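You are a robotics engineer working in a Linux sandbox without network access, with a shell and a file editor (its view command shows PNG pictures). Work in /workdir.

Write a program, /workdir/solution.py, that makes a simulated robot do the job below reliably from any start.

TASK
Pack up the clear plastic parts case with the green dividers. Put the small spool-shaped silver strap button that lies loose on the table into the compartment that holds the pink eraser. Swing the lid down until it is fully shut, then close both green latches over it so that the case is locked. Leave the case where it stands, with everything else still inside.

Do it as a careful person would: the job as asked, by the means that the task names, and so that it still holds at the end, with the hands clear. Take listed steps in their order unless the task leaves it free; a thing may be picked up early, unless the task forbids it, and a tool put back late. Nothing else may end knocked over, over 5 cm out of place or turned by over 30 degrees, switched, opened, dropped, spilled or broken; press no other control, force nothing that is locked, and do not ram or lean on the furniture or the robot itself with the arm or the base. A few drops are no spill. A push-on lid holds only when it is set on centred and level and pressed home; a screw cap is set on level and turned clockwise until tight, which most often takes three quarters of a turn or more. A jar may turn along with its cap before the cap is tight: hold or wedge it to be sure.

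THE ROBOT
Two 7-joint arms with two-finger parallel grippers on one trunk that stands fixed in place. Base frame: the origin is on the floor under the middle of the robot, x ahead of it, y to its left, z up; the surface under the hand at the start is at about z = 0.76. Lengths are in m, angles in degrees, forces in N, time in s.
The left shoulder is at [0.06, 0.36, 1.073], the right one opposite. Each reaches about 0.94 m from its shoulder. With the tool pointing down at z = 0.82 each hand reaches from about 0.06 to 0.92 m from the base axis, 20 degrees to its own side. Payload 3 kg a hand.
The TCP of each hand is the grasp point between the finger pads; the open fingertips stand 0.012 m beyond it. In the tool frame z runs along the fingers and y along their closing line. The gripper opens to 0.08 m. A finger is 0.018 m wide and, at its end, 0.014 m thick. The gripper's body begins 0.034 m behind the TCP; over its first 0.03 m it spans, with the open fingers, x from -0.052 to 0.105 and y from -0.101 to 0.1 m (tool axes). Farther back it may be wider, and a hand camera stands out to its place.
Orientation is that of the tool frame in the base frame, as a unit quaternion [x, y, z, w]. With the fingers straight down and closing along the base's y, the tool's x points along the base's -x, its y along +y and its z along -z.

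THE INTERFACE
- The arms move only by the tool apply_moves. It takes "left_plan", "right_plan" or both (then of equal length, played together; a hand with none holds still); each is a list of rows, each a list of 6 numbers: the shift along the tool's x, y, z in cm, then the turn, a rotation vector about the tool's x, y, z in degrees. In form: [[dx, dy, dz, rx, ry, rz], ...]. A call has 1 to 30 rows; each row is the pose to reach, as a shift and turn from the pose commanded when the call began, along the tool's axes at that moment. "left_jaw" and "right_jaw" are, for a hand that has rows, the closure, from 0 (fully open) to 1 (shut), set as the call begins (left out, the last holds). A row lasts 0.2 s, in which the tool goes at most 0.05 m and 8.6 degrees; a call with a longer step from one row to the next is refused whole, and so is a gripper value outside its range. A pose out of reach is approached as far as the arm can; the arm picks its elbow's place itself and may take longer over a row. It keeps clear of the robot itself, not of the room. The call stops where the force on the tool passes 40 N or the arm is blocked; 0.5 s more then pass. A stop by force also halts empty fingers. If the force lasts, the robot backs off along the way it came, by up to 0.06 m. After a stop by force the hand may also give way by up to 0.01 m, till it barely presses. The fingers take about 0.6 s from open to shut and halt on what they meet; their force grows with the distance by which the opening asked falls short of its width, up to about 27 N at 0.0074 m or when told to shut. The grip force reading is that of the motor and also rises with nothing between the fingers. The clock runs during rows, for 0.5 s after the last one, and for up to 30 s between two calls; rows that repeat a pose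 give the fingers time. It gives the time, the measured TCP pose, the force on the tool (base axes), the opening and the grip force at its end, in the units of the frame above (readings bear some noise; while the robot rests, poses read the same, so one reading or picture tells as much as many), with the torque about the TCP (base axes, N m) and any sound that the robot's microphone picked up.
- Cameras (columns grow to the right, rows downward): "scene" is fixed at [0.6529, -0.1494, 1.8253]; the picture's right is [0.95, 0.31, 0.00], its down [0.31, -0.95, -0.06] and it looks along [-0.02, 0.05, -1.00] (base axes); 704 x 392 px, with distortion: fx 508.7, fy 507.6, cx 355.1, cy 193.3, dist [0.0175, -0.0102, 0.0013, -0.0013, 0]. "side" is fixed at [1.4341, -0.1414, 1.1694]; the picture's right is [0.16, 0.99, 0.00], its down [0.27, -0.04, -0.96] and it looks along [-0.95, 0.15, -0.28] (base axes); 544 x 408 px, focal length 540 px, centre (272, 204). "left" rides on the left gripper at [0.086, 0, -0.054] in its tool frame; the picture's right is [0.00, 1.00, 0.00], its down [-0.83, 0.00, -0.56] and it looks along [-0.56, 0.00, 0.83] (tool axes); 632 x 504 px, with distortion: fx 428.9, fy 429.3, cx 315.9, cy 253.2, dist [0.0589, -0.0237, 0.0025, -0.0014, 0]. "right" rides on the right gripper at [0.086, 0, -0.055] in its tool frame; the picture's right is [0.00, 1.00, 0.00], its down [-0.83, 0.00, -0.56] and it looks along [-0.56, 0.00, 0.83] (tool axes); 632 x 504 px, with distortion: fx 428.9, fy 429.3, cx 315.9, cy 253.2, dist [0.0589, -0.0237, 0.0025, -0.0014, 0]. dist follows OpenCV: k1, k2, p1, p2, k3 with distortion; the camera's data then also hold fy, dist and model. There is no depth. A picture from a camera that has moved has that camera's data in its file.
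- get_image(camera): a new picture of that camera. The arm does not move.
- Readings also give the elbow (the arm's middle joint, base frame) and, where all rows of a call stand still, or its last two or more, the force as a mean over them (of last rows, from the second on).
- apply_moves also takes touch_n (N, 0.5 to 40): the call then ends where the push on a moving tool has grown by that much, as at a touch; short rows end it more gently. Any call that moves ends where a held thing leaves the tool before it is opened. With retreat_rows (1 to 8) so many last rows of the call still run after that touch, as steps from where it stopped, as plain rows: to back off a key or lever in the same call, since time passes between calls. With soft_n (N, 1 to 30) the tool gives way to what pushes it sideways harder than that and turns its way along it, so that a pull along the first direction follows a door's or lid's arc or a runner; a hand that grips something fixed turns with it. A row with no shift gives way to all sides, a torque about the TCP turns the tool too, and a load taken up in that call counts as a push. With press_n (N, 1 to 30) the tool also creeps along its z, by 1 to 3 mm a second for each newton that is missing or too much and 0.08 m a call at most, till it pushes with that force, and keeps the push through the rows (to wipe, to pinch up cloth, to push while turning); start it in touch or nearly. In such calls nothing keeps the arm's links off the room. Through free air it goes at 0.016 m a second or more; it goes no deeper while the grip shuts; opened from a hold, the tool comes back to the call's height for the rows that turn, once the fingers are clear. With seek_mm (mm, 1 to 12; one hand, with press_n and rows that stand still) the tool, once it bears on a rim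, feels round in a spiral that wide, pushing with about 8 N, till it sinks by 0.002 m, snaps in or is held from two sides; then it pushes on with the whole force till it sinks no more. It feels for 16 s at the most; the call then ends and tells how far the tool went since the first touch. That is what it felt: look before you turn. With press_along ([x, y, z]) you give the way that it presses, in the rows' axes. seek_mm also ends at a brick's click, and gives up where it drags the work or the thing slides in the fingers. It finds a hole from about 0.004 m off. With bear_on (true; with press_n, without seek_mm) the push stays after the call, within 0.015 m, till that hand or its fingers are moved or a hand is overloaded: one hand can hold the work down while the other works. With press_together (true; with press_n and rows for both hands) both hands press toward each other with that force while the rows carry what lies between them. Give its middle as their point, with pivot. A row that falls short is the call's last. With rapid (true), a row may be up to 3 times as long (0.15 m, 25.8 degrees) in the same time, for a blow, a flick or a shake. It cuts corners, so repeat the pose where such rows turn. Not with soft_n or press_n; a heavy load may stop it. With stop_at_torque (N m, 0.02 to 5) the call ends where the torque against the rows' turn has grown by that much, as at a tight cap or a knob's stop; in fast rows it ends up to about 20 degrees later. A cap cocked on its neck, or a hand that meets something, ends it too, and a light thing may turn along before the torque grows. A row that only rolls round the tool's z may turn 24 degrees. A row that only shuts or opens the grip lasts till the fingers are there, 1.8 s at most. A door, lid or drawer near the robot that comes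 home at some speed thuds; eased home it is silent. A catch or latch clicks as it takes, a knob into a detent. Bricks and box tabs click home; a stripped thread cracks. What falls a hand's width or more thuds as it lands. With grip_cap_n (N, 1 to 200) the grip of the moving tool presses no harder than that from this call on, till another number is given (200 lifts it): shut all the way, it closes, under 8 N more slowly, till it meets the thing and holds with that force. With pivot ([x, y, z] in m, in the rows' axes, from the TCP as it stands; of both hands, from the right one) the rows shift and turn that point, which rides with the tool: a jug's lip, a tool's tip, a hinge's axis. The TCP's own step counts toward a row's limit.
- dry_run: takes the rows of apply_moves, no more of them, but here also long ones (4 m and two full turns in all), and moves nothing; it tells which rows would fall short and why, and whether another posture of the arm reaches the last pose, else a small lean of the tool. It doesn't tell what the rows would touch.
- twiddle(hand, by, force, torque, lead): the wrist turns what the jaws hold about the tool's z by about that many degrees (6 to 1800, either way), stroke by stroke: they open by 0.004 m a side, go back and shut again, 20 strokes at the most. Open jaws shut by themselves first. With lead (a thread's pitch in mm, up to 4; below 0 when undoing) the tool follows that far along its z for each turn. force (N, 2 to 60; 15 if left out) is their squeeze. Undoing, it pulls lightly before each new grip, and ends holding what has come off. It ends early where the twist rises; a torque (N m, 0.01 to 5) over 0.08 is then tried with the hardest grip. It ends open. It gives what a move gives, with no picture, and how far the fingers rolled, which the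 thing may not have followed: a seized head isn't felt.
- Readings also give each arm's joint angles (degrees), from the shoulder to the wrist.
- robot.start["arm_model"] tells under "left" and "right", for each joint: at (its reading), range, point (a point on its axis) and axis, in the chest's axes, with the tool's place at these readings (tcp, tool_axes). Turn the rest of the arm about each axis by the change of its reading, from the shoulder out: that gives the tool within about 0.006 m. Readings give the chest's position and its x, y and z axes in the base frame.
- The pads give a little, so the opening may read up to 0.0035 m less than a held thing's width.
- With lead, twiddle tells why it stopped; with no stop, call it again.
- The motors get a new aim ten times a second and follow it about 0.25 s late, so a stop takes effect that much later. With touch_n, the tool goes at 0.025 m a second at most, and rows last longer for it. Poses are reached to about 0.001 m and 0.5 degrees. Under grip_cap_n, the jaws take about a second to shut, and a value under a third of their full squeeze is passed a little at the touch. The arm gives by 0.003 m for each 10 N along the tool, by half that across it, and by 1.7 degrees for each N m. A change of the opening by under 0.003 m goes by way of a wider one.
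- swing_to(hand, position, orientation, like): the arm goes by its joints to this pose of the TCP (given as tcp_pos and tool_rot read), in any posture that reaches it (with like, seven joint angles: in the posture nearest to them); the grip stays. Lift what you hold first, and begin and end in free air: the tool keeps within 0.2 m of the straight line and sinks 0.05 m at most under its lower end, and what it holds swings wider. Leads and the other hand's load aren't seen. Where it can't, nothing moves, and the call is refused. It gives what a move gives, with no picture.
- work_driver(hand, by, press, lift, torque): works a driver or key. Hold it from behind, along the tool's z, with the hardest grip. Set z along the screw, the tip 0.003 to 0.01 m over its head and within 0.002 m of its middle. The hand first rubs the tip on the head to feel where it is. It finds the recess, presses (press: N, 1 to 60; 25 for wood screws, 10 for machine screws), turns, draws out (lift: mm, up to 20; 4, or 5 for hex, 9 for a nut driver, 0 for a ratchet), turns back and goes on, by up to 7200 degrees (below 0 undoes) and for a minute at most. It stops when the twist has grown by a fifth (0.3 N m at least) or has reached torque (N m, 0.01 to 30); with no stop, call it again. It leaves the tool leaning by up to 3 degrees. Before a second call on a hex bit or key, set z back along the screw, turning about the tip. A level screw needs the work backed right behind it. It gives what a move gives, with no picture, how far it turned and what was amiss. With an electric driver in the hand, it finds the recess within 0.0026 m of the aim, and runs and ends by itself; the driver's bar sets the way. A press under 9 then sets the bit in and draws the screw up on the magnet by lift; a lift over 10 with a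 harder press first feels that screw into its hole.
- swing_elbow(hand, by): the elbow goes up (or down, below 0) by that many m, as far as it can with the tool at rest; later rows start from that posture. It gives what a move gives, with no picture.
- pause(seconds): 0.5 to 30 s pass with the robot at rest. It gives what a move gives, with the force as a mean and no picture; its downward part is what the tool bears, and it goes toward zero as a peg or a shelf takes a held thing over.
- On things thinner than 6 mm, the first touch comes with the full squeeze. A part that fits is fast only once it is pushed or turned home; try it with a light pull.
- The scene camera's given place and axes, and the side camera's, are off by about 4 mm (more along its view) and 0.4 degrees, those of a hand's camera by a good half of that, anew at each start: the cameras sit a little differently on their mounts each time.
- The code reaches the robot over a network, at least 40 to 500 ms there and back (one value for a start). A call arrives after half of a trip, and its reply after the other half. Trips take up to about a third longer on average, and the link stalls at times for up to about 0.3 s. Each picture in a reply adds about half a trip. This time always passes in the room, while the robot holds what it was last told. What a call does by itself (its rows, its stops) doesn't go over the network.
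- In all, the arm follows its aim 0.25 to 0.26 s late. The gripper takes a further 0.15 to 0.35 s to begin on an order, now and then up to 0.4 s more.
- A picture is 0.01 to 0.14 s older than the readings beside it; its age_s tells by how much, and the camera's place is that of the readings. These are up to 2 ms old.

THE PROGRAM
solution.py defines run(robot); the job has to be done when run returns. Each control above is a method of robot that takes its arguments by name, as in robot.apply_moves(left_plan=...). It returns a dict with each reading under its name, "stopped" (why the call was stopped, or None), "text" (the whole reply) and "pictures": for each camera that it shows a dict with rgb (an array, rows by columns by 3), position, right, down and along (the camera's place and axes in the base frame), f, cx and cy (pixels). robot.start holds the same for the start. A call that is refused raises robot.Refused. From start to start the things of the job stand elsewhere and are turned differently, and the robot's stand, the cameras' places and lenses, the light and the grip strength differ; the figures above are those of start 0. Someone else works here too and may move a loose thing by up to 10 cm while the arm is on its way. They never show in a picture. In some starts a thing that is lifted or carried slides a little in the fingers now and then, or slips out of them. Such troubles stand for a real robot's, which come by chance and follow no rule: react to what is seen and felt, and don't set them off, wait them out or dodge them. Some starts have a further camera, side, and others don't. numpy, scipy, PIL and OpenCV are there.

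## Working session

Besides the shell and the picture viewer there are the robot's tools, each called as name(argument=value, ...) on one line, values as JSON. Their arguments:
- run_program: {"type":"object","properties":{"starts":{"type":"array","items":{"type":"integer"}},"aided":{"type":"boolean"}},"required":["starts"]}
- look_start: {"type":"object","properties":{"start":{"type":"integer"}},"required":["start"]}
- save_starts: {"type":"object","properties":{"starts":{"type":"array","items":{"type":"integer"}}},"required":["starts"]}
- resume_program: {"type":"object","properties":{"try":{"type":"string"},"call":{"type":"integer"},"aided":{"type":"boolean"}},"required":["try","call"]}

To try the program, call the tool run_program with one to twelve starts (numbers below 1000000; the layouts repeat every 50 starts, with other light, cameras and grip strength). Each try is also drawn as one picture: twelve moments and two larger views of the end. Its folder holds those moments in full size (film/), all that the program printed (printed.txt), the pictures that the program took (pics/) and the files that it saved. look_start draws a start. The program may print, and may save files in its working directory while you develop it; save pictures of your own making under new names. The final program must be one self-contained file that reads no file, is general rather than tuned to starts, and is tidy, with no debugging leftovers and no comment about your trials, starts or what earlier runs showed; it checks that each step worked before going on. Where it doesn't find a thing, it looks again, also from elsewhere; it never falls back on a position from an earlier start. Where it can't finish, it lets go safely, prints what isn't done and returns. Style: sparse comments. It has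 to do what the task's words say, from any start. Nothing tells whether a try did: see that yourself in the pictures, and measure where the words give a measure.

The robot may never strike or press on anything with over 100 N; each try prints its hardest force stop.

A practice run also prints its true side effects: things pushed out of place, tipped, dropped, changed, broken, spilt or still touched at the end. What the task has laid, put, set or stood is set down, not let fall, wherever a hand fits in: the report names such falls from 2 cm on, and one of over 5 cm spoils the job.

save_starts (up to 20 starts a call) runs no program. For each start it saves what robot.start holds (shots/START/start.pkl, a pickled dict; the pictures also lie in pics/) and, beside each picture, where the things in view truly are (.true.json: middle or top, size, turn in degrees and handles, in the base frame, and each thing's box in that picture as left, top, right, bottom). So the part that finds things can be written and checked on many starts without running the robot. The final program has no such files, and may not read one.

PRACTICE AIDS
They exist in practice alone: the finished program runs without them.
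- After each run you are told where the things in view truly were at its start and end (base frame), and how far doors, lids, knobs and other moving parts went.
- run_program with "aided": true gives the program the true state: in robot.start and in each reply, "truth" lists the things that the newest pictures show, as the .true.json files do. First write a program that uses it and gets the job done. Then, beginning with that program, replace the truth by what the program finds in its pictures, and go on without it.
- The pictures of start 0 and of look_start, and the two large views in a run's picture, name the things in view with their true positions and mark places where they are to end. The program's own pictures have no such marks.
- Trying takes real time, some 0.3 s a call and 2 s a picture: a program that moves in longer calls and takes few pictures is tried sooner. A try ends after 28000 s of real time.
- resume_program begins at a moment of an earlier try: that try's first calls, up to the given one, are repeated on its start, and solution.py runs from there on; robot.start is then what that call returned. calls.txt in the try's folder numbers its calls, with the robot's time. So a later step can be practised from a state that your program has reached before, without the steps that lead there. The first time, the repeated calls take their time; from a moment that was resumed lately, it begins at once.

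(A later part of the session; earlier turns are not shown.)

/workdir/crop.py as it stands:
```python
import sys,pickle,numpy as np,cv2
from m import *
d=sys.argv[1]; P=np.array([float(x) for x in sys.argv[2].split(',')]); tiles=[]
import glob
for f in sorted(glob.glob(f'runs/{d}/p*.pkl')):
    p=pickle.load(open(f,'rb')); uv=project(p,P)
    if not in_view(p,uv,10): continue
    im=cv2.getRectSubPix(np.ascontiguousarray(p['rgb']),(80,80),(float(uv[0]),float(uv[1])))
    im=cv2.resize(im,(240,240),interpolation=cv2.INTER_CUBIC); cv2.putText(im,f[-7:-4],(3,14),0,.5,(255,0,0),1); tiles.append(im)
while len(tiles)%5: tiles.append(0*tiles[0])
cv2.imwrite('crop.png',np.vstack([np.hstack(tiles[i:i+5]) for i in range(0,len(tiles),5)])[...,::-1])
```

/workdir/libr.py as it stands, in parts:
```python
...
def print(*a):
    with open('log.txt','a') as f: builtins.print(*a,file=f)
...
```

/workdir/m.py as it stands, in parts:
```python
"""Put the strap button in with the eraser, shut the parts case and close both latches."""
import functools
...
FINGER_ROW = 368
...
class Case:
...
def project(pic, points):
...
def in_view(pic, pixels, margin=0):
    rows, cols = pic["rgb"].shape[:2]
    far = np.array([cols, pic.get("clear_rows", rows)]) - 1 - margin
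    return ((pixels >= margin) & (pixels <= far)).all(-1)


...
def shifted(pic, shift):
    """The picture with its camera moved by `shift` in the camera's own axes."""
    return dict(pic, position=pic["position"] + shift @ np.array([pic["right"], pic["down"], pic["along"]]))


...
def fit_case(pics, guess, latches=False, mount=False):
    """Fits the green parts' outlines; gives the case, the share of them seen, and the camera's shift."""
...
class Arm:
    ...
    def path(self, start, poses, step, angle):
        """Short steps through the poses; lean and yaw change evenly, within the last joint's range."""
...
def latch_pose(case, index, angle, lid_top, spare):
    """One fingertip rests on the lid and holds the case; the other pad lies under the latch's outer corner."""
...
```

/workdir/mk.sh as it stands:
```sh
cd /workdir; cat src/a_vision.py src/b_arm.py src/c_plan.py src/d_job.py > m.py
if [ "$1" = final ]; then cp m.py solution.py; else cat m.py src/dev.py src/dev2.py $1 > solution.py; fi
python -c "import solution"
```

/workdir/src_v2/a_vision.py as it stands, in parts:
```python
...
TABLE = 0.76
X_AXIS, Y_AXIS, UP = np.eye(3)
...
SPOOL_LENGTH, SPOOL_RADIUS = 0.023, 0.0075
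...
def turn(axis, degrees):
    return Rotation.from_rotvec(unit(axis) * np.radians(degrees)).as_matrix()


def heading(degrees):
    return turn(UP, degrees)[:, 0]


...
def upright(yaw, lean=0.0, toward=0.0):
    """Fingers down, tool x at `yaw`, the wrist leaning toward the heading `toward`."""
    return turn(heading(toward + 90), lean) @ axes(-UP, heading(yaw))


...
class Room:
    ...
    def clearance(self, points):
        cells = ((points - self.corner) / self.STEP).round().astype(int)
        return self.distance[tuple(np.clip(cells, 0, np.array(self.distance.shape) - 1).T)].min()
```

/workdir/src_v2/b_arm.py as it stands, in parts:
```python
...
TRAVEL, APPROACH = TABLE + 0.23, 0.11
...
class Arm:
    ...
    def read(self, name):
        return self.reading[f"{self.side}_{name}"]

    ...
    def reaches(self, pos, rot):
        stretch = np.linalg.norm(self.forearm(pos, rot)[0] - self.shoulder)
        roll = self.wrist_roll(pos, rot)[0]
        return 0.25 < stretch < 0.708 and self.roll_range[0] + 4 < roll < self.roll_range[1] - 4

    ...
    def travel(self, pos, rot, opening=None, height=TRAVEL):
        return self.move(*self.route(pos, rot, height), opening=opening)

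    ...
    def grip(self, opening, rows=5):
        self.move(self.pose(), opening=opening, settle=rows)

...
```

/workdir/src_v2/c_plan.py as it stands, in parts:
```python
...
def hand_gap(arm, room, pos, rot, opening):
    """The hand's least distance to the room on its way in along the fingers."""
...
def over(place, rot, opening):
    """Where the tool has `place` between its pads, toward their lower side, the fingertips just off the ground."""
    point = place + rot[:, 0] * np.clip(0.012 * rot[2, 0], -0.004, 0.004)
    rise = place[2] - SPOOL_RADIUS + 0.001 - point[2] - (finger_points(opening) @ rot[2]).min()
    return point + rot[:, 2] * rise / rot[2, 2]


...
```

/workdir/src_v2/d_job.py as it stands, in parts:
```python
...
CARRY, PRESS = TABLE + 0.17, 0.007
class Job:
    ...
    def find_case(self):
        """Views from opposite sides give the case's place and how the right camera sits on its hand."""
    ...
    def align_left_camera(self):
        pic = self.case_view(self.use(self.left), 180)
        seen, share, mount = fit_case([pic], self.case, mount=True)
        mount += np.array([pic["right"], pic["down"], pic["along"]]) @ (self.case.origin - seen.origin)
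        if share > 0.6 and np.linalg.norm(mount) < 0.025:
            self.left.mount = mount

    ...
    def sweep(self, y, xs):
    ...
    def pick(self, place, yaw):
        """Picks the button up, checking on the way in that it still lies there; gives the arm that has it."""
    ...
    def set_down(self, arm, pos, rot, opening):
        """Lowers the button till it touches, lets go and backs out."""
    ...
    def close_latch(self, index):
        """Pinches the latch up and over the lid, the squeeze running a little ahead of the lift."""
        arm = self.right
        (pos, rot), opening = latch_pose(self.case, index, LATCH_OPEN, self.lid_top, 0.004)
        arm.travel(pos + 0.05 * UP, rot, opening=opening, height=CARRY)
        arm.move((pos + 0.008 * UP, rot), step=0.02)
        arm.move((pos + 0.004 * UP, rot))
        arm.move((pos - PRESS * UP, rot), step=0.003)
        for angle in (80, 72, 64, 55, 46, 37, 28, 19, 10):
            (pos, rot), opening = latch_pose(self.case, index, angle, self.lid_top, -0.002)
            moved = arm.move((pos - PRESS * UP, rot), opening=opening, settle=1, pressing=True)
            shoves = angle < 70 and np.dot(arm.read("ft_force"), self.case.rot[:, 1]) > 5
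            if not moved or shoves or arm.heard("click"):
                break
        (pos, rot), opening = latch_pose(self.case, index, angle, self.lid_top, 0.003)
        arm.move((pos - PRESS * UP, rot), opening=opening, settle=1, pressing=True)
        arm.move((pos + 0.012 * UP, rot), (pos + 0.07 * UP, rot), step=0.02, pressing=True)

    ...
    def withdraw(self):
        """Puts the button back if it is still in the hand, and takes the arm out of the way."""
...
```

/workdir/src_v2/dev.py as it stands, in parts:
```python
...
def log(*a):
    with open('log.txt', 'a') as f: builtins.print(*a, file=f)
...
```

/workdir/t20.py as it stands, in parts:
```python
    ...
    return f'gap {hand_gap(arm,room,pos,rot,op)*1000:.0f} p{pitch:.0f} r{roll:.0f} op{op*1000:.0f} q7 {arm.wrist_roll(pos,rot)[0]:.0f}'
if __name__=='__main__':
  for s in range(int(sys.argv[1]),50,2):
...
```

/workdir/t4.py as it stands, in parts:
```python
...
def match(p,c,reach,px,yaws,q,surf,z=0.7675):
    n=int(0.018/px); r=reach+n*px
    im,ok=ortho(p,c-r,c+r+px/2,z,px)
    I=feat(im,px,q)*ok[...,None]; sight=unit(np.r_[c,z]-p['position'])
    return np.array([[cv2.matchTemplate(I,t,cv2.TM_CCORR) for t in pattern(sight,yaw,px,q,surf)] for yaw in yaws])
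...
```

```bash
cd /workdir; cat lg.py; python - <<'E'
import re
for d in ('021_start5','021_start4'):
    L=open(f'runs/{d}/log.txt').read().split('\n')
    print(d)
    on=False
    for l in L:
        if 'pic p' in l and 'right' in l and int(re.search(r'p(\d\d)',l).group(1))>10: on=True
        if on and l.startswith('#'):
            l=re.sub(r"\[\([^)]*\), \(", "[(", l); l=re.sub(r" t=[\d.]+| q7=[-\d.]+| z=\[[^]]*\]","",l)
            print(l[:210])
    break
E
```

```text
import sys,re
d,a,b=sys.argv[1],int(sys.argv[2]),int(sys.argv[3]); k=0
for l in open(f'/workdir/runs/{d}/log.txt'):
    m=re.match(r'#(\d+)',l)
    if m: k=int(m.group(1))
    if a<=k<=b:
        l=l.rstrip().replace('array','').replace('np.float64','').replace(', ',' ')
        l=re.sub(r'stopped in row (\d+) \(\w+ hand\): the force on the tool changed.*?\[\(',r'TOUCH@\1 [(',l)
        if ' pic ' in l: l=l[:l.find('[')] if '[' in l else l
        print(l[:260])
021_start5
#56 pic p17 right [(0.66, -0.266, 176.0), 100.0, 80.0, 80.0]
#57 r n=8 p=[0.6515, -0.3982, 0.9557] F=[0.0, -0.1, 0.2] op=0.0 g=24.6 [(0.66, -0.266, 176.0), 100.0, 80.0, 80.0]
#58 r n=5 p=[0.6536, -0.3923, 0.9019] F=[0.6, 0.6, 0.5] op=0.0 g=25.7 [(0.66, -0.266, 176.0), 100.0, 80.0, 80.0]
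#59 r n=19 p=[0.6631, -0.2408, 0.8326] F=[-0.3, -0.2, -0.3] op=0.0 g=25.8 [(0.66, -0.266, 176.0), 9.0, 80.0, 80.0]
#60 r n=14 p=[0.6621, -0.2382, 0.8162] F=[0.4, -0.5, -0.2] op=0.0 g=26.1 stopped in row 11 (right hand): the force on the tool changed by as much as was asked; the commanded pose now lies on the row's line, as 
#61 r n=3 p=[0.664, -0.2378, 0.8315] F=[-0.8, -0.1, 1.0] op=0.0 g=25.6 [(0.661, -0.265, 176.0), -0.0, 80.0, 80.0]
#62 r n=8 p=[0.585, -0.2288, 1.0277] F=[-0.3, -0.2, 0.4] op=0.0 g=25.8 [(0.661, -0.265, 176.0), -0.0, 80.0, 80.0]
#63 pic p18 right [(0.661, -0.265, 176.0), -0.0, 80.0, 80.0]
#64 r n=9 p=[0.7432, -0.1911, 0.8464] F=[-0.3, 1.0, -0.6] op=0.0777 g=0.1 [(0.661, -0.265, 176.0), -0.0, 80.0, 80.0]
#65 r n=5 p=[0.7385, -0.1943, 0.8054] F=[0.5, 0.2, 0.5] op=0.0777 g=0.0 [(0.661, -0.265, 176.0), -0.0, 80.0, 80.0]
#66 r n=3 p=[0.7385, -0.1955, 0.8013] F=[0.6, -0.5, -0.9] op=0.0777 g=0.0 [(0.661, -0.265, 176.0), -0.0, 80.0, 80.0]
#67 r n=6 p=[0.7394, -0.1946, 0.7962] F=[-3.7, -1.4, 9.6] op=0.0776 g=0.7 [(0.661, -0.265, 176.0), -0.0, 80.0, 80.0]
#68 r n=2 p=[0.7402, -0.1996, 0.7975] F=[-0.3, -4.3, 7.5] op=0.0721 g=2.7 [(0.662, -0.265, 176.0), -0.0, 64.3, 80.0]
#69 r n=2 p=[0.7401, -0.2002, 0.8] F=[-1.5, -3.0, 8.6] op=0.0694 g=3.5 [(0.662, -0.264, 177.0), -0.0, 62.6, 80.0]
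#70 r n=2 p=[0.7402, -0.2012, 0.8025] F=[0.8, -2.8, 7.2] op=0.0659 g=2.1 [(0.662, -0.264, 177.0), -0.0, 55.3, 80.0]
#71 r n=2 p=[0.7388, -0.2048, 0.805] F=[0.1, -2.3, 9.1] op=0.0613 g=2.3 [(0.663, -0.262, 177.0), -0.0, 31.4, 80.0]
#72 r n=2 p=[0.74, -0.2058, 0.8069] F=[0.7, -2.8, 7.5] op=0.0573 g=1.7 [(0.665, -0.258, 178.0), -0.0, 19.4, 80.0]
#73 r n=2 p=[0.7397, -0.2072, 0.8086] F=[1.2, -0.3, 7.4] op=0.0524 g=1.0 [(0.666, -0.257, 178.0), -0.0, 12.4, 80.0]
#74 r n=2 p=[0.739, -0.2106, 0.8104] F=[2.0, -0.5, 6.1] op=0.0478 g=5.6 heard: click [(0.666, -0.256, 178.0), -0.0, -0.0, 80.0]
#75 r n=2 p=[0.7391, -0.2088, 0.8095] F=[1.2, -3.1, 8.4] op=0.0524 g=2.3 [(0.666, -0.256, 178.0), -0.0, -0.0, 80.0]
#76 r n=6 p=[0.7381, -0.2065, 0.8817] F=[-0.1, 0.2, -0.2] op=0.0515 g=0.0 [(0.666, -0.256, 178.0), -0.0, -0.0, 80.0]
#77 r n=9 p=[0.5941, -0.2264, 1.0304] F=[-0.6, 0.0, 0.3] op=0.0515 g=0.0 [(0.666, -0.256, 178.0), -0.0, -0.0, 80.0]
#78 pic p19 right [(0.666, -0.256, 178.0), -0.0, -0.0, 80.0]
#79 r n=22 p=[0.5885, -0.1875, 0.9529] F=[-0.5, -0.2, 0.3] op=0.0777 g=0.0 [(0.666, -0.256, 178.0), -0.0, -0.0, 80.0]
#80 r n=10 p=[0.5896, -0.1795, 0.8476] F=[0.3, 0.2, 0.5] op=0.0777 g=0.1 [(0.666, -0.256, 178.0), -0.0, -0.0, 80.0]
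#81 r n=5 p=[0.589, -0.1775, 0.8049] F=[-0.1, 0.0, 0.3] op=0.0777 g=0.1 [(0.666, -0.256, 178.0), -0.0, -0.0, 80.0]
#82 r n=3 p=[0.5889, -0.1775, 0.8013] F=[0.2, -0.1, -1.0] op=0.0777 g=0.1 [(0.666, -0.256, 178.0), -0.0, -0.0, 80.0]
#83 r n=6 p=[0.5892, -0.1773, 0.7965] F=[-3.4, -2.8, 13.1] op=0.0778 g=1.1 [(0.666, -0.256, 178.0), -0.0, -0.0, 80.0]
#84 r n=2 p=[0.5897, -0.18, 0.7972] F=[-3.1, -1.9, 12.2] op=0.0726 g=3.0 [(0.666, -0.256, 178.0), -0.0, -0.0, 78.9]
#85 r n=2 p=[0.5896, -0.1807, 0.7999] F=[-1.5, 1.0, 10.8] op=0.07 g=3.0 [(0.666, -0.256, 178.0), -0.0, -0.0, 72.5]
#86 r n=2 p=[0.5907, -0.184, 0.8022] F=[1.4, -2.5, 11.8] op=0.0658 g=4.0 [(0.668, -0.253, 178.0), -0.0, -0.0, 49.3]
#87 r n=2 p=[0.5902, -0.1854, 0.8043] F=[0.3, -3.2, 12.8] op=0.0619 g=4.3 [(0.667, -0.253, 178.0), -0.0, -0.0, 45.5]
#88 r n=2 p=[0.59, -0.1873, 0.8066] F=[0.3, -2.5, 11.9] op=0.0576 g=2.8 [(0.667, -0.253, 178.0), -0.0, -0.0, 37.6]
#89 r n=2 p=[0.5901, -0.1895, 0.8083] F=[0.5, -2.2, 11.0] op=0.0523 g=2.4 [(0.667, -0.253, 178.0), -0.0, -0.0, 25.1]
#90 r n=2 p=[0.5897, -0.1922, 0.8099] F=[0.6, -2.2, 13.0] op=0.047 g=2.1 [(0.667, -0.253, 178.0), -0.0, -0.0, 18.7]
#91 r n=2 p=[0.5898, -0.1948, 0.811] F=[1.1, -1.9, 10.6] op=0.0416 g=1.9 [(0.667, -0.252, 178.0), -0.0, -0.0, 9.4]
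#92 r n=2 p=[0.5897, -0.1972, 0.8117] F=[0.1, -0.9, 10.8] op=0.0368 g=3.4 heard: click [(0.667, -0.252, 178.0), -0.0, -0.0, -0.0]
#93 r n=2 p=[0.5897, -0.1959, 0.8111] F=[-1.6, -2.5, 11.6] op=0.0414 g=2.4 [(0.667, -0.253, 178.0), -0.0, -0.0, -0.0]
#94 r n=6 p=[0.5893, -0.1943, 0.8796] F=[0.3, 0.5, 0.3] op=0.0407 g=0.1 [(0.667, -0.253, 178.0), -0.0, -0.0, -0.0]
#95 r n=22 p=[0.5928, -0.2139, 1.0237] F=[0.3, -0.6, 0.1] op=0.0407 g=0.0 [(0.667, -0.253, 178.0), -0.0, -0.0, -0.0]
#96 r n=9 p=[0.5952, -0.2191, 1.0337] F=[0.3, 0.1, 0.9] op=0.0407 g=0.0 [(0.667, -0.253, 178.0), -0.0, -0.0, -0.0]
#97 pic p20 right [(0.667, -0.253, 178.0), -0.0, -0.0, -0.0]
#98 r n=9 p=[0.4175, -0.4227, 1.1003] F=[0.4, 0.8, 0.0] op=0.0407 g=0.1 [(0.667, -0.253, 178.0), -0.0, -0.0, -0.0]
```

```bash
cd /workdir; cat > drift.py <<'E'
import re,glob,sys,numpy as np
for pat in sys.argv[1:]:
  for d in sorted(glob.glob(f'runs/{pat}_*')):
    rows=[]
    for l in open(d+'/log.txt'):
        m=re.search(r"\((0\.\d+), (-0\.\d+), (-?\d+\.0)\), (-?[\d.]+), (-?[\d.]+), (-?[\d.]+)\]",l)
        if m: rows.append((' pic ' in l,*map(float,m.groups())))
    rows=np.array(rows); p=rows[rows[:,0]>0]; first=rows[0]
    p=p[p[:,4]<5]
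    print(d[5:], ' | '.join(f"{(r[1]-first[1])*1000:+.0f} {(r[2]-first[2])*1000:+.0f} {r[3]-first[3]:+.0f}deg [{r[5]:.0f},{r[6]:.0f}]" for r in p))
E
python drift.py 014 018 020 021
```

```text
014_start22 +0 +0 +0deg [80,80] | +4 +4 +1deg [-0,80] | +5 +5 +1deg [-0,-0]
018_start0 +0 +0 +0deg [80,80] | +3 +3 +1deg [-0,80] | +3 +3 +1deg [-0,-0]
018_start1 +0 +0 +0deg [80,80] | +2 +3 +1deg [-0,80] | +3 +3 +0deg [-0,-0]
018_start12 -3 +1 +1deg [80,80] | -2 +2 +0deg [-0,80] | +0 +3 +0deg [-0,-0]
018_start48 +0 +0 +0deg [80,80] | +2 +1 +0deg [-0,80] | +4 +5 +0deg [-0,-0]
020_start2 +0 +0 +0deg [80,80] | +4 +2 +0deg [-0,80] | +5 +4 +0deg [-0,-0]
021_start13 +0 +0 +0deg [80,80] | +2 +4 +0deg [-0,80] | +3 +7 +0deg [-0,-0]
021_start3 +0 +0 +0deg [80,80] | +3 +2 +1deg [-0,80] | +3 +2 +1deg [-0,-0]
021_start4 +1 +1 +0deg [80,80] | +3 +5 +0deg [-0,80] | +4 +5 +1deg [-0,10] | +6 +9 +1deg [-0,-0]
021_start5 +1 +1 +0deg [80,80] | +6 +10 +2deg [-0,80] | +7 +13 +2deg [-0,-0]
021_start6 +0 +1 +0deg [80,80] | +3 +4 +1deg [-0,80] | +4 +6 +1deg [-0,-0]
021_start7 +1 +1 +0deg [80,80] | +3 +4 +1deg [-0,80] | +5 +5 +1deg [-0,-0]
```

```bash
cd /workdir; cat > ll.py <<'E'
import sys,re
d,a,b=sys.argv[1],int(sys.argv[2]),int(sys.argv[3]); k=0
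for l in open(f'/workdir/runs/{d}/log.txt'):
    m=re.match(r'#(\d+)',l)
    if m: k=int(m.group(1))
    if a<=k<=b:
        l=l.rstrip().replace('array','').replace('np.float64','').replace(', ',' ')
        l=re.sub(r"\[\([^)]*\) \(", "[(", l); l=re.sub(r" t=[\d.]+| q7=[-\d.]+| z=\[[^]]*\]","",l)
        l=re.sub(r'stopped in row (\d+) \(\w+ hand\): the force on the tool changed.*?\[\(',r'TOUCH@\1 [(',l)
        print(l[:170])
E
python ll.py 021_start4 78 118
```

```text
#78 r n=9 p=[0.6426 -0.1752 1.0288] F=[-0.2 -0.2 0.7] op=0.0402 g=0.1 [(0.713 -0.211 176.0) -0.0 -0.0 80.0]
#79 pic p19 right [(0.713 -0.211 176.0) -0.0 -0.0 80.0]
  fit_case 0.5s (([ 0.7128 -0.2109]) (-3.74) ([78.7  0. ]) 0.93 ([0. 0. 0.]))
#80 r n=22 p=[0.6386 -0.1391 0.9516] F=[0.9 -0.1 0.8] op=0.0769 g=0.0 [(0.713 -0.211 176.0) -0.0 -0.0 80.0]
#81 r n=10 p=[0.6372 -0.129 0.8451] F=[1.3 -1.2 0.2] op=0.0769 g=0.1 [(0.713 -0.211 176.0) -0.0 -0.0 80.0]
#82 r n=4 p=[0.6393 -0.131 0.8062] F=[1.1 -0.7 -0.9] op=0.0769 g=0.1 [(0.713 -0.211 176.0) -0.0 -0.0 80.0]
#83 r n=3 p=[0.6391 -0.1294 0.8016] F=[0.5 -0.2 -0.1] op=0.0769 g=0.1 [(0.713 -0.211 176.0) -0.0 -0.0 80.0]
#84 r n=6 p=[0.6398 -0.1293 0.7961] F=[-5.9 -1.5 13.0] op=0.078 g=2.4 [(0.713 -0.211 176.0) -0.0 -0.0 80.0]
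#85 r n=2 p=[0.6396 -0.1317 0.7975] F=[-3.0 0.4 11.1] op=0.0719 g=2.5 [(0.713 -0.211 176.0) -0.0 -0.0 79.6]
#86 r n=2 p=[0.6396 -0.1329 0.7999] F=[-1.5 0.7 10.9] op=0.0691 g=2.3 [(0.713 -0.211 176.0) -0.0 -0.0 71.7]
#87 r n=2 p=[0.64 -0.1339 0.8023] F=[-4.0 0.4 13.0] op=0.066 g=2.4 [(0.713 -0.211 176.0) -0.0 -0.0 65.1]
#88 r n=2 p=[0.6399 -0.1359 0.8048] F=[-1.4 0.9 11.0] op=0.0616 g=1.8 [(0.713 -0.211 176.0) -0.0 -0.0 55.0]
#89 r n=2 p=[0.6397 -0.138 0.8066] F=[-1.0 2.6 10.0] op=0.0569 g=1.0 [(0.713 -0.211 176.0) -0.0 -0.0 45.9]
#90 r n=2 p=[0.6396 -0.1403 0.8089] F=[-0.6 2.1 10.2] op=0.0518 g=1.0 [(0.713 -0.211 176.0) -0.0 -0.0 36.2]
#91 r n=2 p=[0.6396 -0.143 0.8101] F=[-0.3 1.2 12.4] op=0.0467 g=1.2 [(0.714 -0.211 176.0) -0.0 -0.0 25.7]
#92 r n=2 p=[0.6395 -0.1455 0.8112] F=[-2.5 -0.4 10.1] op=0.042 g=0.8 [(0.714 -0.211 176.0) -0.0 -0.0 15.9]
#93 r n=2 p=[0.6395 -0.1481 0.812] F=[-1.4 1.6 10.7] op=0.036 g=0.6 [(0.714 -0.211 176.0) -0.0 -0.0 10.1]
#94 r n=2 p=[0.6394 -0.1472 0.8112] F=[-0.2 0.1 10.7] op=0.0404 g=1.2 [(0.714 -0.211 177.0) -0.0 -0.0 10.0]
#95 r n=6 p=[0.6376 -0.1473 0.8833] F=[0.2 0.3 0.5] op=0.0399 g=0.1 [(0.714 -0.211 177.0) -0.0 -0.0 10.0]
#96 r n=22 p=[0.6424 -0.1665 1.018] F=[-0.3 -1.0 -0.7] op=0.0399 g=0.1 [(0.714 -0.211 177.0) -0.0 -0.0 10.0]
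#97 r n=9 p=[0.6436 -0.1728 1.0291] F=[-0.5 -1.2 0.6] op=0.0399 g=0.1 [(0.714 -0.211 177.0) -0.0 -0.0 10.0]
#98 pic p20 right [(0.714 -0.211 177.0) -0.0 -0.0 10.0]
  fit_case 0.6s (([ 0.7139 -0.2111]) (-3.65) ([9.4 0. ]) 0.92 ([0. 0. 0.]))
#99 r n=22 p=[0.641 -0.1393 0.9509] F=[-0.1 0.8 0.4] op=0.0768 g=0.0 [(0.714 -0.211 177.0) -0.0 -0.0 10.0]
#100 r n=10 p=[0.6389 -0.1317 0.8451] F=[0.6 0.1 -0.8] op=0.0768 g=0.0 [(0.714 -0.211 177.0) -0.0 -0.0 10.0]
#101 r n=4 p=[0.6411 -0.1295 0.8064] F=[0.2 -0.5 0.7] op=0.0768 g=0.1 [(0.714 -0.211 177.0) -0.0 -0.0 10.0]
#102 r n=3 p=[0.6398 -0.1305 0.8015] F=[-1.0 -0.1 0.2] op=0.0768 g=0.0 [(0.714 -0.211 177.0) -0.0 -0.0 10.0]
#103 r n=6 p=[0.6403 -0.1304 0.7964] F=[-3.5 -0.7 11.9] op=0.0778 g=3.0 [(0.714 -0.211 177.0) -0.0 -0.0 10.0]
#104 r n=2 p=[0.6408 -0.1321 0.7974] F=[-1.7 1.1 11.2] op=0.0723 g=2.7 [(0.714 -0.211 177.0) -0.0 -0.0 10.0]
#105 r n=2 p=[0.6406 -0.1331 0.7999] F=[-1.6 -1.7 10.5] op=0.0695 g=3.1 [(0.714 -0.211 177.0) -0.0 -0.0 10.0]
#106 r n=2 p=[0.6405 -0.1351 0.8013] F=[-2.2 -6.1 12.5] op=0.0727 g=2.1 [(0.715 -0.21 177.0) -0.0 0.0 10.0]
#107 r n=2 p=[0.6411 -0.1363 0.8048] F=[-0.2 -0.1 10.0] op=0.0612 g=1.5 [(0.716 -0.206 176.0) -0.0 -0.0 10.0]
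#108 r n=2 p=[0.6408 -0.1387 0.807] F=[2.9 0.1 10.8] op=0.0565 g=0.7 [(0.716 -0.206 176.0) -0.0 -0.0 10.0]
#109 r n=2 p=[0.6403 -0.1411 0.8087] F=[0.7 -1.8 11.5] op=0.0521 g=3.0 [(0.716 -0.206 176.0) -0.0 -0.0 10.0]
#110 r n=2 p=[0.6395 -0.145 0.81] F=[-0.4 -4.2 12.6] op=0.0477 g=3.5 [(0.715 -0.207 177.0) -0.0 -0.0 10.0]
#111 r n=2 p=[0.6399 -0.1465 0.8113] F=[-0.7 -0.8 12.6] op=0.0413 g=2.2 [(0.716 -0.206 177.0) -0.0 -0.0 9.7]
#112 r n=2 p=[0.6395 -0.1489 0.8115] F=[0.6 -0.6 13.8] op=0.0368 g=4.4 heard: click [(0.716 -0.206 177.0) -0.0 -0.0 -0.0]
#113 r n=2 p=[0.6395 -0.1477 0.8112] F=[-0.6 -4.3 15.1] op=0.0418 g=2.5 [(0.716 -0.207 177.0) -0.0 -0.0 -0.0]
#114 r n=6 p=[0.639 -0.1473 0.882] F=[-0.2 0.1 0.7] op=0.0406 g=0.0 [(0.716 -0.207 177.0) -0.0 -0.0 -0.0]
#115 r n=22 p=[0.6425 -0.1645 1.0206] F=[0.3 0.4 0.5] op=0.0406 g=0.1 [(0.716 -0.207 177.0) -0.0 -0.0 -0.0]
#116 r n=9 p=[0.6442 -0.1718 1.0306] F=[-0.3 -0.1 -1.0] op=0.0406 g=0.0 [(0.716 -0.207 177.0) -0.0 -0.0 -0.0]
#117 pic p21 right [(0.716 -0.207 177.0) -0.0 -0.0 -0.0]
  fit_case 0.6s (([ 0.7157 -0.2068]) (-3.21) ([0. 0.]) 0.93 ([0. 0. 0.]))
#118 r n=10 p=[0.4189 -0.421 1.099] F=[0.1 -0.1 0.0] op=0.0406 g=0.1 [(0.716 -0.207 177.0) -0.0 -0.0 -0.0]
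```

```bash
cd /workdir; python - <<'E'
from m import *
c=Case(.66,-.216,-3.6)
for top in (0.043,0.044,0.046):
  for angles in ((80, 72, 64, 55, 46, 37, 28, 19, 10),(80,69,58,48,38,29,20,11,2)):
    o=[latch_pose(c,0,80,top,0.004)[1]]+[latch_pose(c,0,a,top,-0.002)[1] for a in angles]
    print(top,np.round(np.array(o)*1000,1),np.round(np.diff(o)*1000,1))
E
```

```text
0.043 [76.8 70.8 67.9 64.7 60.7 56.2 51.5 46.4 41.  35.3] [-6.  -2.9 -3.2 -4.  -4.4 -4.8 -5.1 -5.4 -5.7]
0.043 [76.8 70.8 66.8 62.1 57.3 52.  47.  41.6 35.9 30. ] [-6.  -4.  -4.7 -4.8 -5.2 -5.1 -5.4 -5.7 -5.9]
0.044 [77.2 71.2 68.3 65.  60.9 56.4 51.6 46.4 41.  35.2] [-6.  -2.9 -3.3 -4.1 -4.5 -4.8 -5.2 -5.5 -5.7]
0.044 [77.2 71.2 67.1 62.3 57.4 52.1 47.  41.6 35.9 29.9] [-6.  -4.1 -4.8 -4.9 -5.3 -5.1 -5.4 -5.7 -5.9]
0.046 [78.  72.  69.  65.6 61.4 56.7 51.8 46.5 41.  35.2] [-6.  -3.  -3.4 -4.2 -4.6 -4.9 -5.3 -5.5 -5.8]
0.046 [78.  72.  67.7 62.8 57.8 52.4 47.1 41.6 35.9 29.9] [-6.  -4.2 -4.9 -5.  -5.4 -5.2 -5.5 -5.8 -6. ]
```

```bash
cd /workdir; sed -i 's/for angle in (80, 72, 64, 55, 46, 37, 28, 19, 10):/for angle in (80, 69, 58, 48, 38, 29, 20, 11, 3):/' src/d_job.py; sh mk.sh; ls runs | tr '\n' ' '; echo; ls runs/009_start0 runs/013_* | head -40 | tr '\n' ' '; echo; for d in runs/01[0-9]_* runs/02*; do echo -n "$d:$(ls $d/p*.pkl 2>/dev/null | wc -l) "; done; python - <<'E'
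import pickle,glob
d=sorted(glob.glob('/workdir/runs/009_*'))[0]
x=pickle.load(open(d+'/s0.pkl','rb')); print(x.keys())
x=pickle.load(open('/workdir/runs/020_start2/p08.pkl','rb')); print(x.keys()); print([t for t in x['truth'] if t['name']=='strap button'])
E
```

```text
004_start0 005_start0 006_start0 007_start0 008_start0 009_start1 009_start12 009_start13 009_start18 009_start22 009_start30 009_start31 009_start33 009_start42 009_start48 009_start5 009_start6 010_start12 010_start48 010_start6 011_start48 012_start12 012_start22 012_start42 012_start48 012_start6 013_start22 014_start22 015_start22 016_start0 016_start1 016_start12 016_start48 017_start22 018_start0 018_start1 018_start12 018_start48 019_start2 019_start3 019_start4 019_start5 019_start6 019_start7 020_start2 021_start13 021_start3 021_start4 021_start5 021_start6 021_start7 
runs/013_start22: calls.txt film film.png log.txt p00.pkl p01.pkl p02.pkl p03.pkl p04.pkl p05.pkl p06.pkl p07.pkl p08.pkl p09.pkl p10.pkl p11.pkl p12.pkl p13.pkl pics printed.txt solution.py 
runs/010_start12:0 runs/010_start48:0 runs/010_start6:0 runs/011_start48:11 runs/012_start12:11 runs/012_start22:11 runs/012_start42:11 runs/012_start48:11 runs/012_start6:11 runs/013_start22:14 runs/014_start22:21 runs/015_start22:0 runs/016_start0:85 runs/016_start1:23 runs/016_start12:24 runs/016_start48:105 runs/017_start22:0 runs/018_start0:21 runs/018_start1:21 runs/018_start12:21 runs/018_start48:21 runs/019_start2:14 runs/019_start3:19 runs/019_start4:45 runs/019_start5:59 runs/019_start6:74 runs/019_start7:14 runs/020_start2:26 runs/021_start13:21 runs/021_start3:21 runs/021_start4:22 runs/021_start5:21 runs/021_start6:21 runs/021_start7:21 dict_keys(['position', 'right', 'down', 'along', 'f', 'cx', 'cy', 'fy', 'dist', 'model', 'age_s',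 'rgb', 'truth'])
dict_keys(['position', 'right', 'down', 'along', 'f', 'cx', 'cy', 'fy', 'dist', 'model', 'age_s', 'rgb', 'truth', 'clear_rows'])
[{'name': 'strap button', 'centre': [0.668, 0.231, 0.768], 'size': [0.023, 0.015, 0.015], 'yaw': -172.0, 'tilt': 1, 'foot_top_z': [0.76, 0.775]}]ls: cannot access 'runs/009_start0': No such file or directory
```

```bash
cd /workdir; cat > ds.py <<'E'
"""dataset: list of dict(name, case, truth(place,yaw), survey pics, near pics)"""
import pickle,glob,re,os,numpy as np
from m import *
def thing(p,n):
    return next((t for t in p.get('truth') or [] if t['name']==n),None)
def load(d):
    files=sorted(glob.glob(d+'/s?.pkl')) or sorted(glob.glob(d+'/p??.pkl'))
    pics=[pickle.load(open(f,'rb')) for f in files]
    pics=[p for p in pics if 'dist' in p and p['rgb'].shape[0]==504]
    b=next((thing(p,'strap button') for p in pics if thing(p,'strap button')),None)
    c=next((thing(p,'parts case') for p in pics if thing(p,'parts case')),None)
    if not b or not c: return None
    mount=np.zeros(3)
    if os.path.exists(d+'/log.txt'):
        L=open(d+'/log.txt').read(); side={int(a):s for a,s in re.findall(r'pic p(\d+) (\w+)',L)}
    case=Case(*c['centre'][:2],-3.6)
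    for p in pics: p['clear_rows']=FINGER_ROW
    left=[p for p in pics if p['position'][1]>0.05 and abs(p['along'][1])<0.1 and p['along'][0]>0 and p['position'][2]>1.05]
    cal=[p for f,p in zip(files,pics) if f.endswith('p04.pkl')]
    if cal and d.split('/')[-1][:3]>='013':
        pic=cal[0]; seen,share,mount=fit_case([pic],case,mount=True)
        mount+=np.array([pic["right"],pic["down"],pic["along"]])@(case.origin-seen.origin)
    still=lambda p: not thing(p,'strap button') or np.linalg.norm(np.subtract(thing(p,'strap button')['centre'],b['centre']))<0.002
    place=np.array(b['centre'])
    survey=[shifted(p,mount) for p in left[:9] if still(p)]
    near=[shifted(p,mount) for p in pics if still(p) and np.linalg.norm(p['position']-place)<0.23 and in_view(p,project(p,place),20)]
    return dict(name=d.split('/')[-1],case=(*c['centre'][:2],-3.6),place=place,yaw=b['yaw'],survey=survey,near=near[:2],mount=mount)
if __name__=='__main__':
    out=[]
    for d in sorted(glob.glob('runs/009_*')+glob.glob('runs/01[48]_*')+glob.glob('runs/02*')):
        x=load(d)
        if x: out.append(x); print(x['name'],len(x['survey']),len(x['near']),np.round(x['mount']*1000,1),x['place'],x['yaw'])
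    pickle.dump(out,open('ds.pkl','wb'))
E
python ds.py
```

```text
009_start1 6 0 [0. 0. 0.] [0.84  0.221 0.768] -89.0
009_start12 6 0 [0. 0. 0.] [0.568 0.278 0.767] -9.0
009_start13 6 0 [0. 0. 0.] [0.44  0.191 0.767] -7.0
009_start18 6 0 [0. 0. 0.] [0.811 0.156 0.768] 0.0
009_start22 6 0 [0. 0. 0.] [0.677 0.219 0.768] 2.0
009_start30 6 0 [0. 0. 0.] [0.525 0.277 0.767] -13.0
009_start31 6 0 [0. 0. 0.] [0.561 0.219 0.767] -96.0
009_start33 6 0 [0. 0. 0.] [0.508 0.276 0.767] -119.0
009_start42 6 0 [0. 0. 0.] [0.826 0.172 0.767] 8.0
009_start48 6 0 [0. 0. 0.] [0.889 0.204 0.768] -13.0
009_start5 6 0 [0. 0. 0.] [0.501 0.213 0.767] 135.0
009_start6 6 0 [0. 0. 0.] [0.496 0.225 0.767] -154.0
014_start22 9 2 [-0.5 -0.6 -0.3] [0.677 0.219 0.768] 2.0
018_start0 9 1 [ 0.4  2.6 -1.3] [0.853 0.21  0.767] 20.0
018_start1 9 1 [ 0.2 -1.5 -4.9] [0.84  0.221 0.768] -89.0
018_start12 9 1 [ -1.4   1.  -10.3] [0.568 0.278 0.767] -9.0
018_start48 9 1 [-1.3 -0.4 -2.4] [0.889 0.204 0.768] -13.0
020_start2 9 1 [-1.2  0.8 -1.1] [0.668 0.231 0.768] -172.0
021_start13 9 1 [ 0.9  2.6 -2.6] [0.44  0.191 0.767] -7.0
021_start3 9 1 [-0.9 -1.1 -5.5] [0.742 0.15  0.768] 24.0
021_start4 9 1 [-1.1  4.1  0.8] [0.823 0.217 0.768] 33.0
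021_start5 9 1 [ 2.8  0.5 -1.3] [0.501 0.213 0.767] 135.0
021_start6 9 1 [-0.1  2.8  0.2] [0.496 0.225 0.767] -154.0
021_start7 9 1 [ 0.  -2.4 -5. ] [0.686 0.224 0.768] 79.0
```

```bash
cd /workdir; cat > src/x_gather.py <<'E'

def _run(robot):
    job = Job(robot); job.find_case(); job.align_left_camera()
    rng = np.random.default_rng(int(robot.start['pictures']['scene']['rgb'].sum()) % 100000)
    index = []
    def true_button():
        for r in (job.left.reading, job.right.reading, robot.start):
            pass
        return next((t for t in robot.last.get('truth', []) if t['name'] == 'strap button'), None)
    real = robot.get_image
    def get_image(camera):
        r = real(camera=camera)
        if any(t['name'] == 'strap button' for t in r.get('truth', [])): robot.last = r
        return r
    robot.get_image = get_image; robot.last = robot.start
    hint = home = None
    for cycle in range(6):
        n0 = robot.n
        if cycle == 0: pics = job.sweep(0.23, np.linspace(0.36, 0.81, 9))
        else:
            h = hint + rng.uniform(-0.04, 0.04, 3)
            pics = job.sweep(h[1], np.clip(h[0] - 0.2, 0.33, 0.59) + np.arange(5) * 0.055)
        b = true_button(); log('BUTTON', cycle, b)
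        if b is None: break
        place = np.array(b['centre']); home = place if home is None else home
        entry = dict(survey=list(range(n0, robot.n)), place=place, yaw=b['yaw'], tilt=b.get('tilt'), mount=job.busy.mount, side=job.busy.side, case=(*job.case.origin[:2], job.case.yaw), near=[])
        index.append(entry); pickle.dump(index, open('index.pkl', 'wb'))
        if cycle == 5 or b.get('tilt', 0) > 30 or place[2] < 0.76: break
        global best_spool
        keep = best_spool
        best_spool = lambda pics, c, *a: (log('  near', keep(pics, c, *a)), (1.0, c, b['yaw']))[1]
        n0 = robot.n; arm = job.pick(place, b['yaw']); best_spool = keep
        entry['near'] = list(range(n0, robot.n)); entry['near_mount'] = job.busy.mount; entry['picked'] = bool(arm); pickle.dump(index, open('index.pkl', 'wb'))
        log('PICKED', bool(arm))
        if not arm: break
        opening = round(max(arm.read("opening"), 0.015) + 0.008, 3)
        if cycle >= 3:
            spot = home + (job.case.origin - home) * rng.uniform(0.2, 0.75); spot[2] = TABLE + rng.uniform(0.08, 0.17)
            arm.travel(np.r_[spot[:2], CARRY], upright(rng.uniform(90, 270), rng.uniform(0, 20), 90), height=CARRY); arm.grip(0.04); robot.r.pause(seconds=2)
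            hint = spot; log('DROP', spot); continue
        for _ in range(200):
            a = rng.uniform(0, 360); spot = home + heading(a) * rng.uniform(0.04, 0.1); spot[2] = TABLE + SPOOL_RADIUS
            room = job.room(place)
            if room.clearance(spot[None] + np.zeros((1, 3))) < 0.025: continue
            yaw = rng.uniform(0, 360)
            choices = [(0.2 * abs(p), spot, upright(yaw) @ turn(Y_AXIS, p), opening) for p in range(-30, 31, 10)]
            found = []
            for c in choices:
                pos = over(*c[1:])
                if arm.reaches(pos, c[2]) and hand_gap(arm, room, pos, c[2], opening) > 0.012: found.append((c[0], pos, c[2]))
            if found: break
        else: break
        _, pos, rot = min(found, key=lambda f: f[0])
        arm.travel(pos - APPROACH * rot[:, 2], rot, height=CARRY); job.set_down(arm, pos, rot, opening); hint = spot
        job.standing = job.standing[~((np.linalg.norm((job.standing - place)[:, :2], axis=1) < 0.025) & (job.standing[:, 2] < TABLE + 0.025))]
    job.taken_from = None; job.withdraw()
E
sh mk.sh src/x_gather.py
```

```text
(no output)
```

run_program(starts=[108], aided=true)

```text
start 108: the program ran to its end; ended at 246 s after 135 calls; force stops 0; side effects: strap button was dropped, not set down; strap button was let fall 16 cm into its place; picture: runs/022_start108/film.png
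truly, at the start (base frame, m): strap button middle [0.633, 0.162, 0.768], turned 165.0 degrees; parts case middle [0.61, -0.266, 0.777], turned 176.0 degrees; parts case lid middle [0.605, -0.349, 0.857], turned to 100.0 degrees (shut 0.0, open 115.0); green latch middle [0.694, -0.181, 0.776], turned to 80.0 degrees (shut 0.0, open 80.0); green latch middle [0.531, -0.171, 0.776], turned to 80.0 degrees (shut 0.0, open 80.0); tuner power key middle [0.379, -0.399, 0.843], slid to -0.0 (shut 0.0, open 0.002); clip-on tuner middle [0.382, -0.415, 0.825], turned 176.0 degrees; b string tuning key middle [0.459, -0.368, 0.82], turned to -0.0 degrees (shut 0.0, open 360.0); high e string tuning key middle [0.495, -0.371, 0.828], turned to -0.0 degrees (shut 0.0, open 360.0); g string tuning key middle [0.422, -0.366, 0.811], turned to -0.0 degrees (shut 0.0, open 360.0); a string tuning key middle [0.451, -0.479, 0.82], turned to 0.0 degrees (shut 0.0, open 360.0); low e string tuning key middle [0.488, -0.481, 0.828], turned to 0.0 degrees (shut 0.0, open 360.0); d string tuning key middle [0.414, -0.476, 0.811], turned to 0.0 degrees (shut 0.0, open 360.0); spray cap middle [0.476, -0.1, 0.876], turned -180.0 degrees; spray button middle [0.476, -0.1, 0.877], slid to -0.0 (shut 0.0, open 0.004); bone nut middle [0.54, -0.291, 0.767], turned -172.0 degrees
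truly, at the end (base frame, m): strap button middle [0.697, 0.087, 0.767], turned -118.0 degrees; parts case middle [0.61, -0.266, 0.777], turned 176.0 degrees; parts case lid middle [0.605, -0.349, 0.857], turned to 100.0 degrees (shut 0.0, open 115.0); green latch middle [0.694, -0.181, 0.776], turned to 80.0 degrees (shut 0.0, open 80.0); green latch middle [0.531, -0.171, 0.776], turned to 80.0 degrees (shut 0.0, open 80.0); spare neck tuning key middle [0.433, 0.391, 0.843], turned to -0.0 degrees (shut 0.0, open 360.0); tuner power key middle [0.379, -0.399, 0.843], slid to -0.0 (shut 0.0, open 0.002); spare neck tuning key middle [0.398, 0.379, 0.837], turned to -0.0 degrees (shut 0.0, open 360.0); clip-on tuner middle [0.382, -0.415, 0.825], turned 176.0 degrees; spare neck tuning key middle [0.362, 0.366, 0.831], turned to -0.0 degrees (shut 0.0, open 360.0); low e string tuning key middle [0.488, -0.481, 0.828], turned to -0.0 degrees (shut 0.0, open 360.0); high e string tuning key middle [0.495, -0.371, 0.828], turned to -0.0 degrees (shut 0.0, open 360.0); a string tuning key middle [0.451, -0.479, 0.82], turned to -0.0 degrees (shut 0.0, open 360.0); b string tuning key middle [0.459, -0.368, 0.82], turned to -0.0 degrees (shut 0.0, open 360.0); spare neck tuning key middle [0.469, 0.291, 0.843], turned to 0.0 degrees (shut 0.0, open 360.0); d string tuning key middle [0.414, -0.476, 0.811], turned to -0.0 degrees (shut 0.0, open 360.0)
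truly, parts that move: parts case lid turns from 0 (shut) to 115 (open) degrees: 100 at the start, 100 to 100 on the way, 100 at the end; green latch turns from 0 (shut) to 80 (open) degrees: 80 at the start, 80 to 80 on the way, 80 at the end; green latch turns from 0 (shut) to 80 (open) degrees: 80 at the start, 80 to 80 on the way, 80 at the end; tuner power key slides from 0 (shut) to 2 (open) mm: -0 at the start, -0 to -0 on the way, -0 at the end; b string tuning key turns from 0 (shut) to 360 (open) degrees: -0 at the start, -0 to -0 on the way, -0 at the end; high e string tuning key turns from 0 (shut) to 360 (open) degrees: -0 at the start, -0 to -0 on the way, -0 at the end; g string tuning key turns from 0 (shut) to 360 (open) degrees: -0 at the start, -0 to -0 on the way, -0 at the end; a string tuning key turns from 0 (shut) to 360 (open) degrees: 0 at the start, 0 to 0 on the way, -0 at the end
```

```bash
cd /workdir; grep -E "^BUTTON|^PICKED|^DROP|near|cheapest|stopped in|heard" runs/022_start108/log.txt | sed 's/array//g; s/np.float64//g' | cut -c1-200 | head -50
```

```text
BUTTON 0 {'name': 'strap button', 'centre': [0.633, 0.162, 0.768], 'size': [0.023, 0.015, 0.015], 'yaw': 165.0, 'tilt': 1, 'foot_top_z': [0.76, 0.776]}
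  cheapest 3.6s (18, (([0.6314, 0.1577, 0.7806]), ([ 0.1052,  0.592 , -0.7991]), ([-0.0705,  0.8059,  0.5878]), (0.038)))
  near 0.36 [0.6435 0.1599 0.768 ] 350.0
  near (0.3601832985877991, ([0.6435, 0.1599, 0.768 ]), 350.0)
PICKED True
#45 l t=83.1 n=9 p=[0.6851, 0.1242, 0.7806] z=[0.16 0.47] q7=-52.2 F=[0.0, -0.5, 0.4] op=0.0222 g=24.2 stopped in row 6 (left hand): the force on the tool changed by as much as was asked; the commande
BUTTON 1 {'name': 'strap button', 'centre': [0.684, 0.121, 0.767], 'size': [0.023, 0.015, 0.015], 'yaw': 160.0, 'tilt': 23, 'foot_top_z': [0.757, 0.777]}
  cheapest 2.0s (117, (([0.6832, 0.1202, 0.7769]), ([ 0.22  ,  0.4513, -0.8648]), ([0.2962, 0.8138, 0.5   ]), (0.037)))
  near 0.43 [0.6854 0.121  0.767 ] 160.0
  near (0.4304434061050415, ([0.6854, 0.121 , 0.767 ]), 160.0)
PICKED True
#72 l t=134.0 n=9 p=[0.694, 0.0969, 0.7774] z=[-0.32  0.39] q7=-19.8 F=[0.5, -0.9, 0.0] op=0.0224 g=23.9 stopped in row 6 (left hand): the force on the tool changed by as much as was asked; the comman
BUTTON 2 {'name': 'strap button', 'centre': [0.692, 0.097, 0.767], 'size': [0.023, 0.015, 0.015], 'yaw': -140.0, 'tilt': 22, 'foot_top_z': [0.757, 0.777]}
  cheapest 2.2s (207, (([0.6911, 0.0974, 0.7763]), ([-0.1583,  0.27  , -0.9498]), ([ 0.6113, -0.7286, -0.309 ]), (0.037)))
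  near 0.58 [0.6934 0.0942 0.767 ] 220.0
  near (0.5753533244132996, ([0.6934, 0.0942, 0.767 ]), 220.0)
PICKED True
#98 l t=184.7 n=10 p=[0.6813, 0.0934, 0.7762] z=[-0.39  0.32] q7=-14.8 F=[-0.1, 0.0, 0.6] op=0.0223 g=23.8 stopped in row 7 (left hand): the force on the tool changed by as much as was asked; the comm
BUTTON 3 {'name': 'strap button', 'centre': [0.676, 0.099, 0.767], 'size': [0.023, 0.015, 0.015], 'yaw': 51.0, 'tilt': 22, 'foot_top_z': [0.757, 0.777]}
  cheapest 1.5s (152, (([0.6765, 0.0996, 0.7751]), ([ 0.256 ,  0.3161, -0.9135]), ([0.5749, 0.71  , 0.4067]), (0.03)))
  near 0.41 [0.6767 0.0976 0.767 ] 40.0
  near (0.4123847484588623, ([0.6767, 0.0976, 0.767 ]), 40.0)
PICKED True
#123 l t=227.4 n=6 p=[0.6219, -0.0214, 0.9305] z=[-0.   -0.08] q7=73.3 F=[-0.1, 0.5, 0.5] op=0.0405 g=0.1 heard: thud [(0.697, 0.087, 0.767, -118.0), (0.61, -0.266, 176.0), 100.0, 80.0, 80.0]
DROP [ 0.6228 -0.0208  0.861 ]
BUTTON 4 {'name': 'strap button', 'centre': [0.697, 0.087, 0.767], 'size': [0.023, 0.015, 0.015], 'yaw': -118.0, 'tilt': 113, 'foot_top_z': [0.757, 0.777]}
```

```bash
cd /workdir; sed -i "s/if cycle == 5 or b.get('tilt', 0) > 30 or place\[2\] < 0.76: break/if cycle == 5 or place[2] < 0.76: break/" src/x_gather.py; sh mk.sh src/x_gather.py; python crop.py 022_start108 0.633,0.162,0.768
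```

```text
(no output)
```

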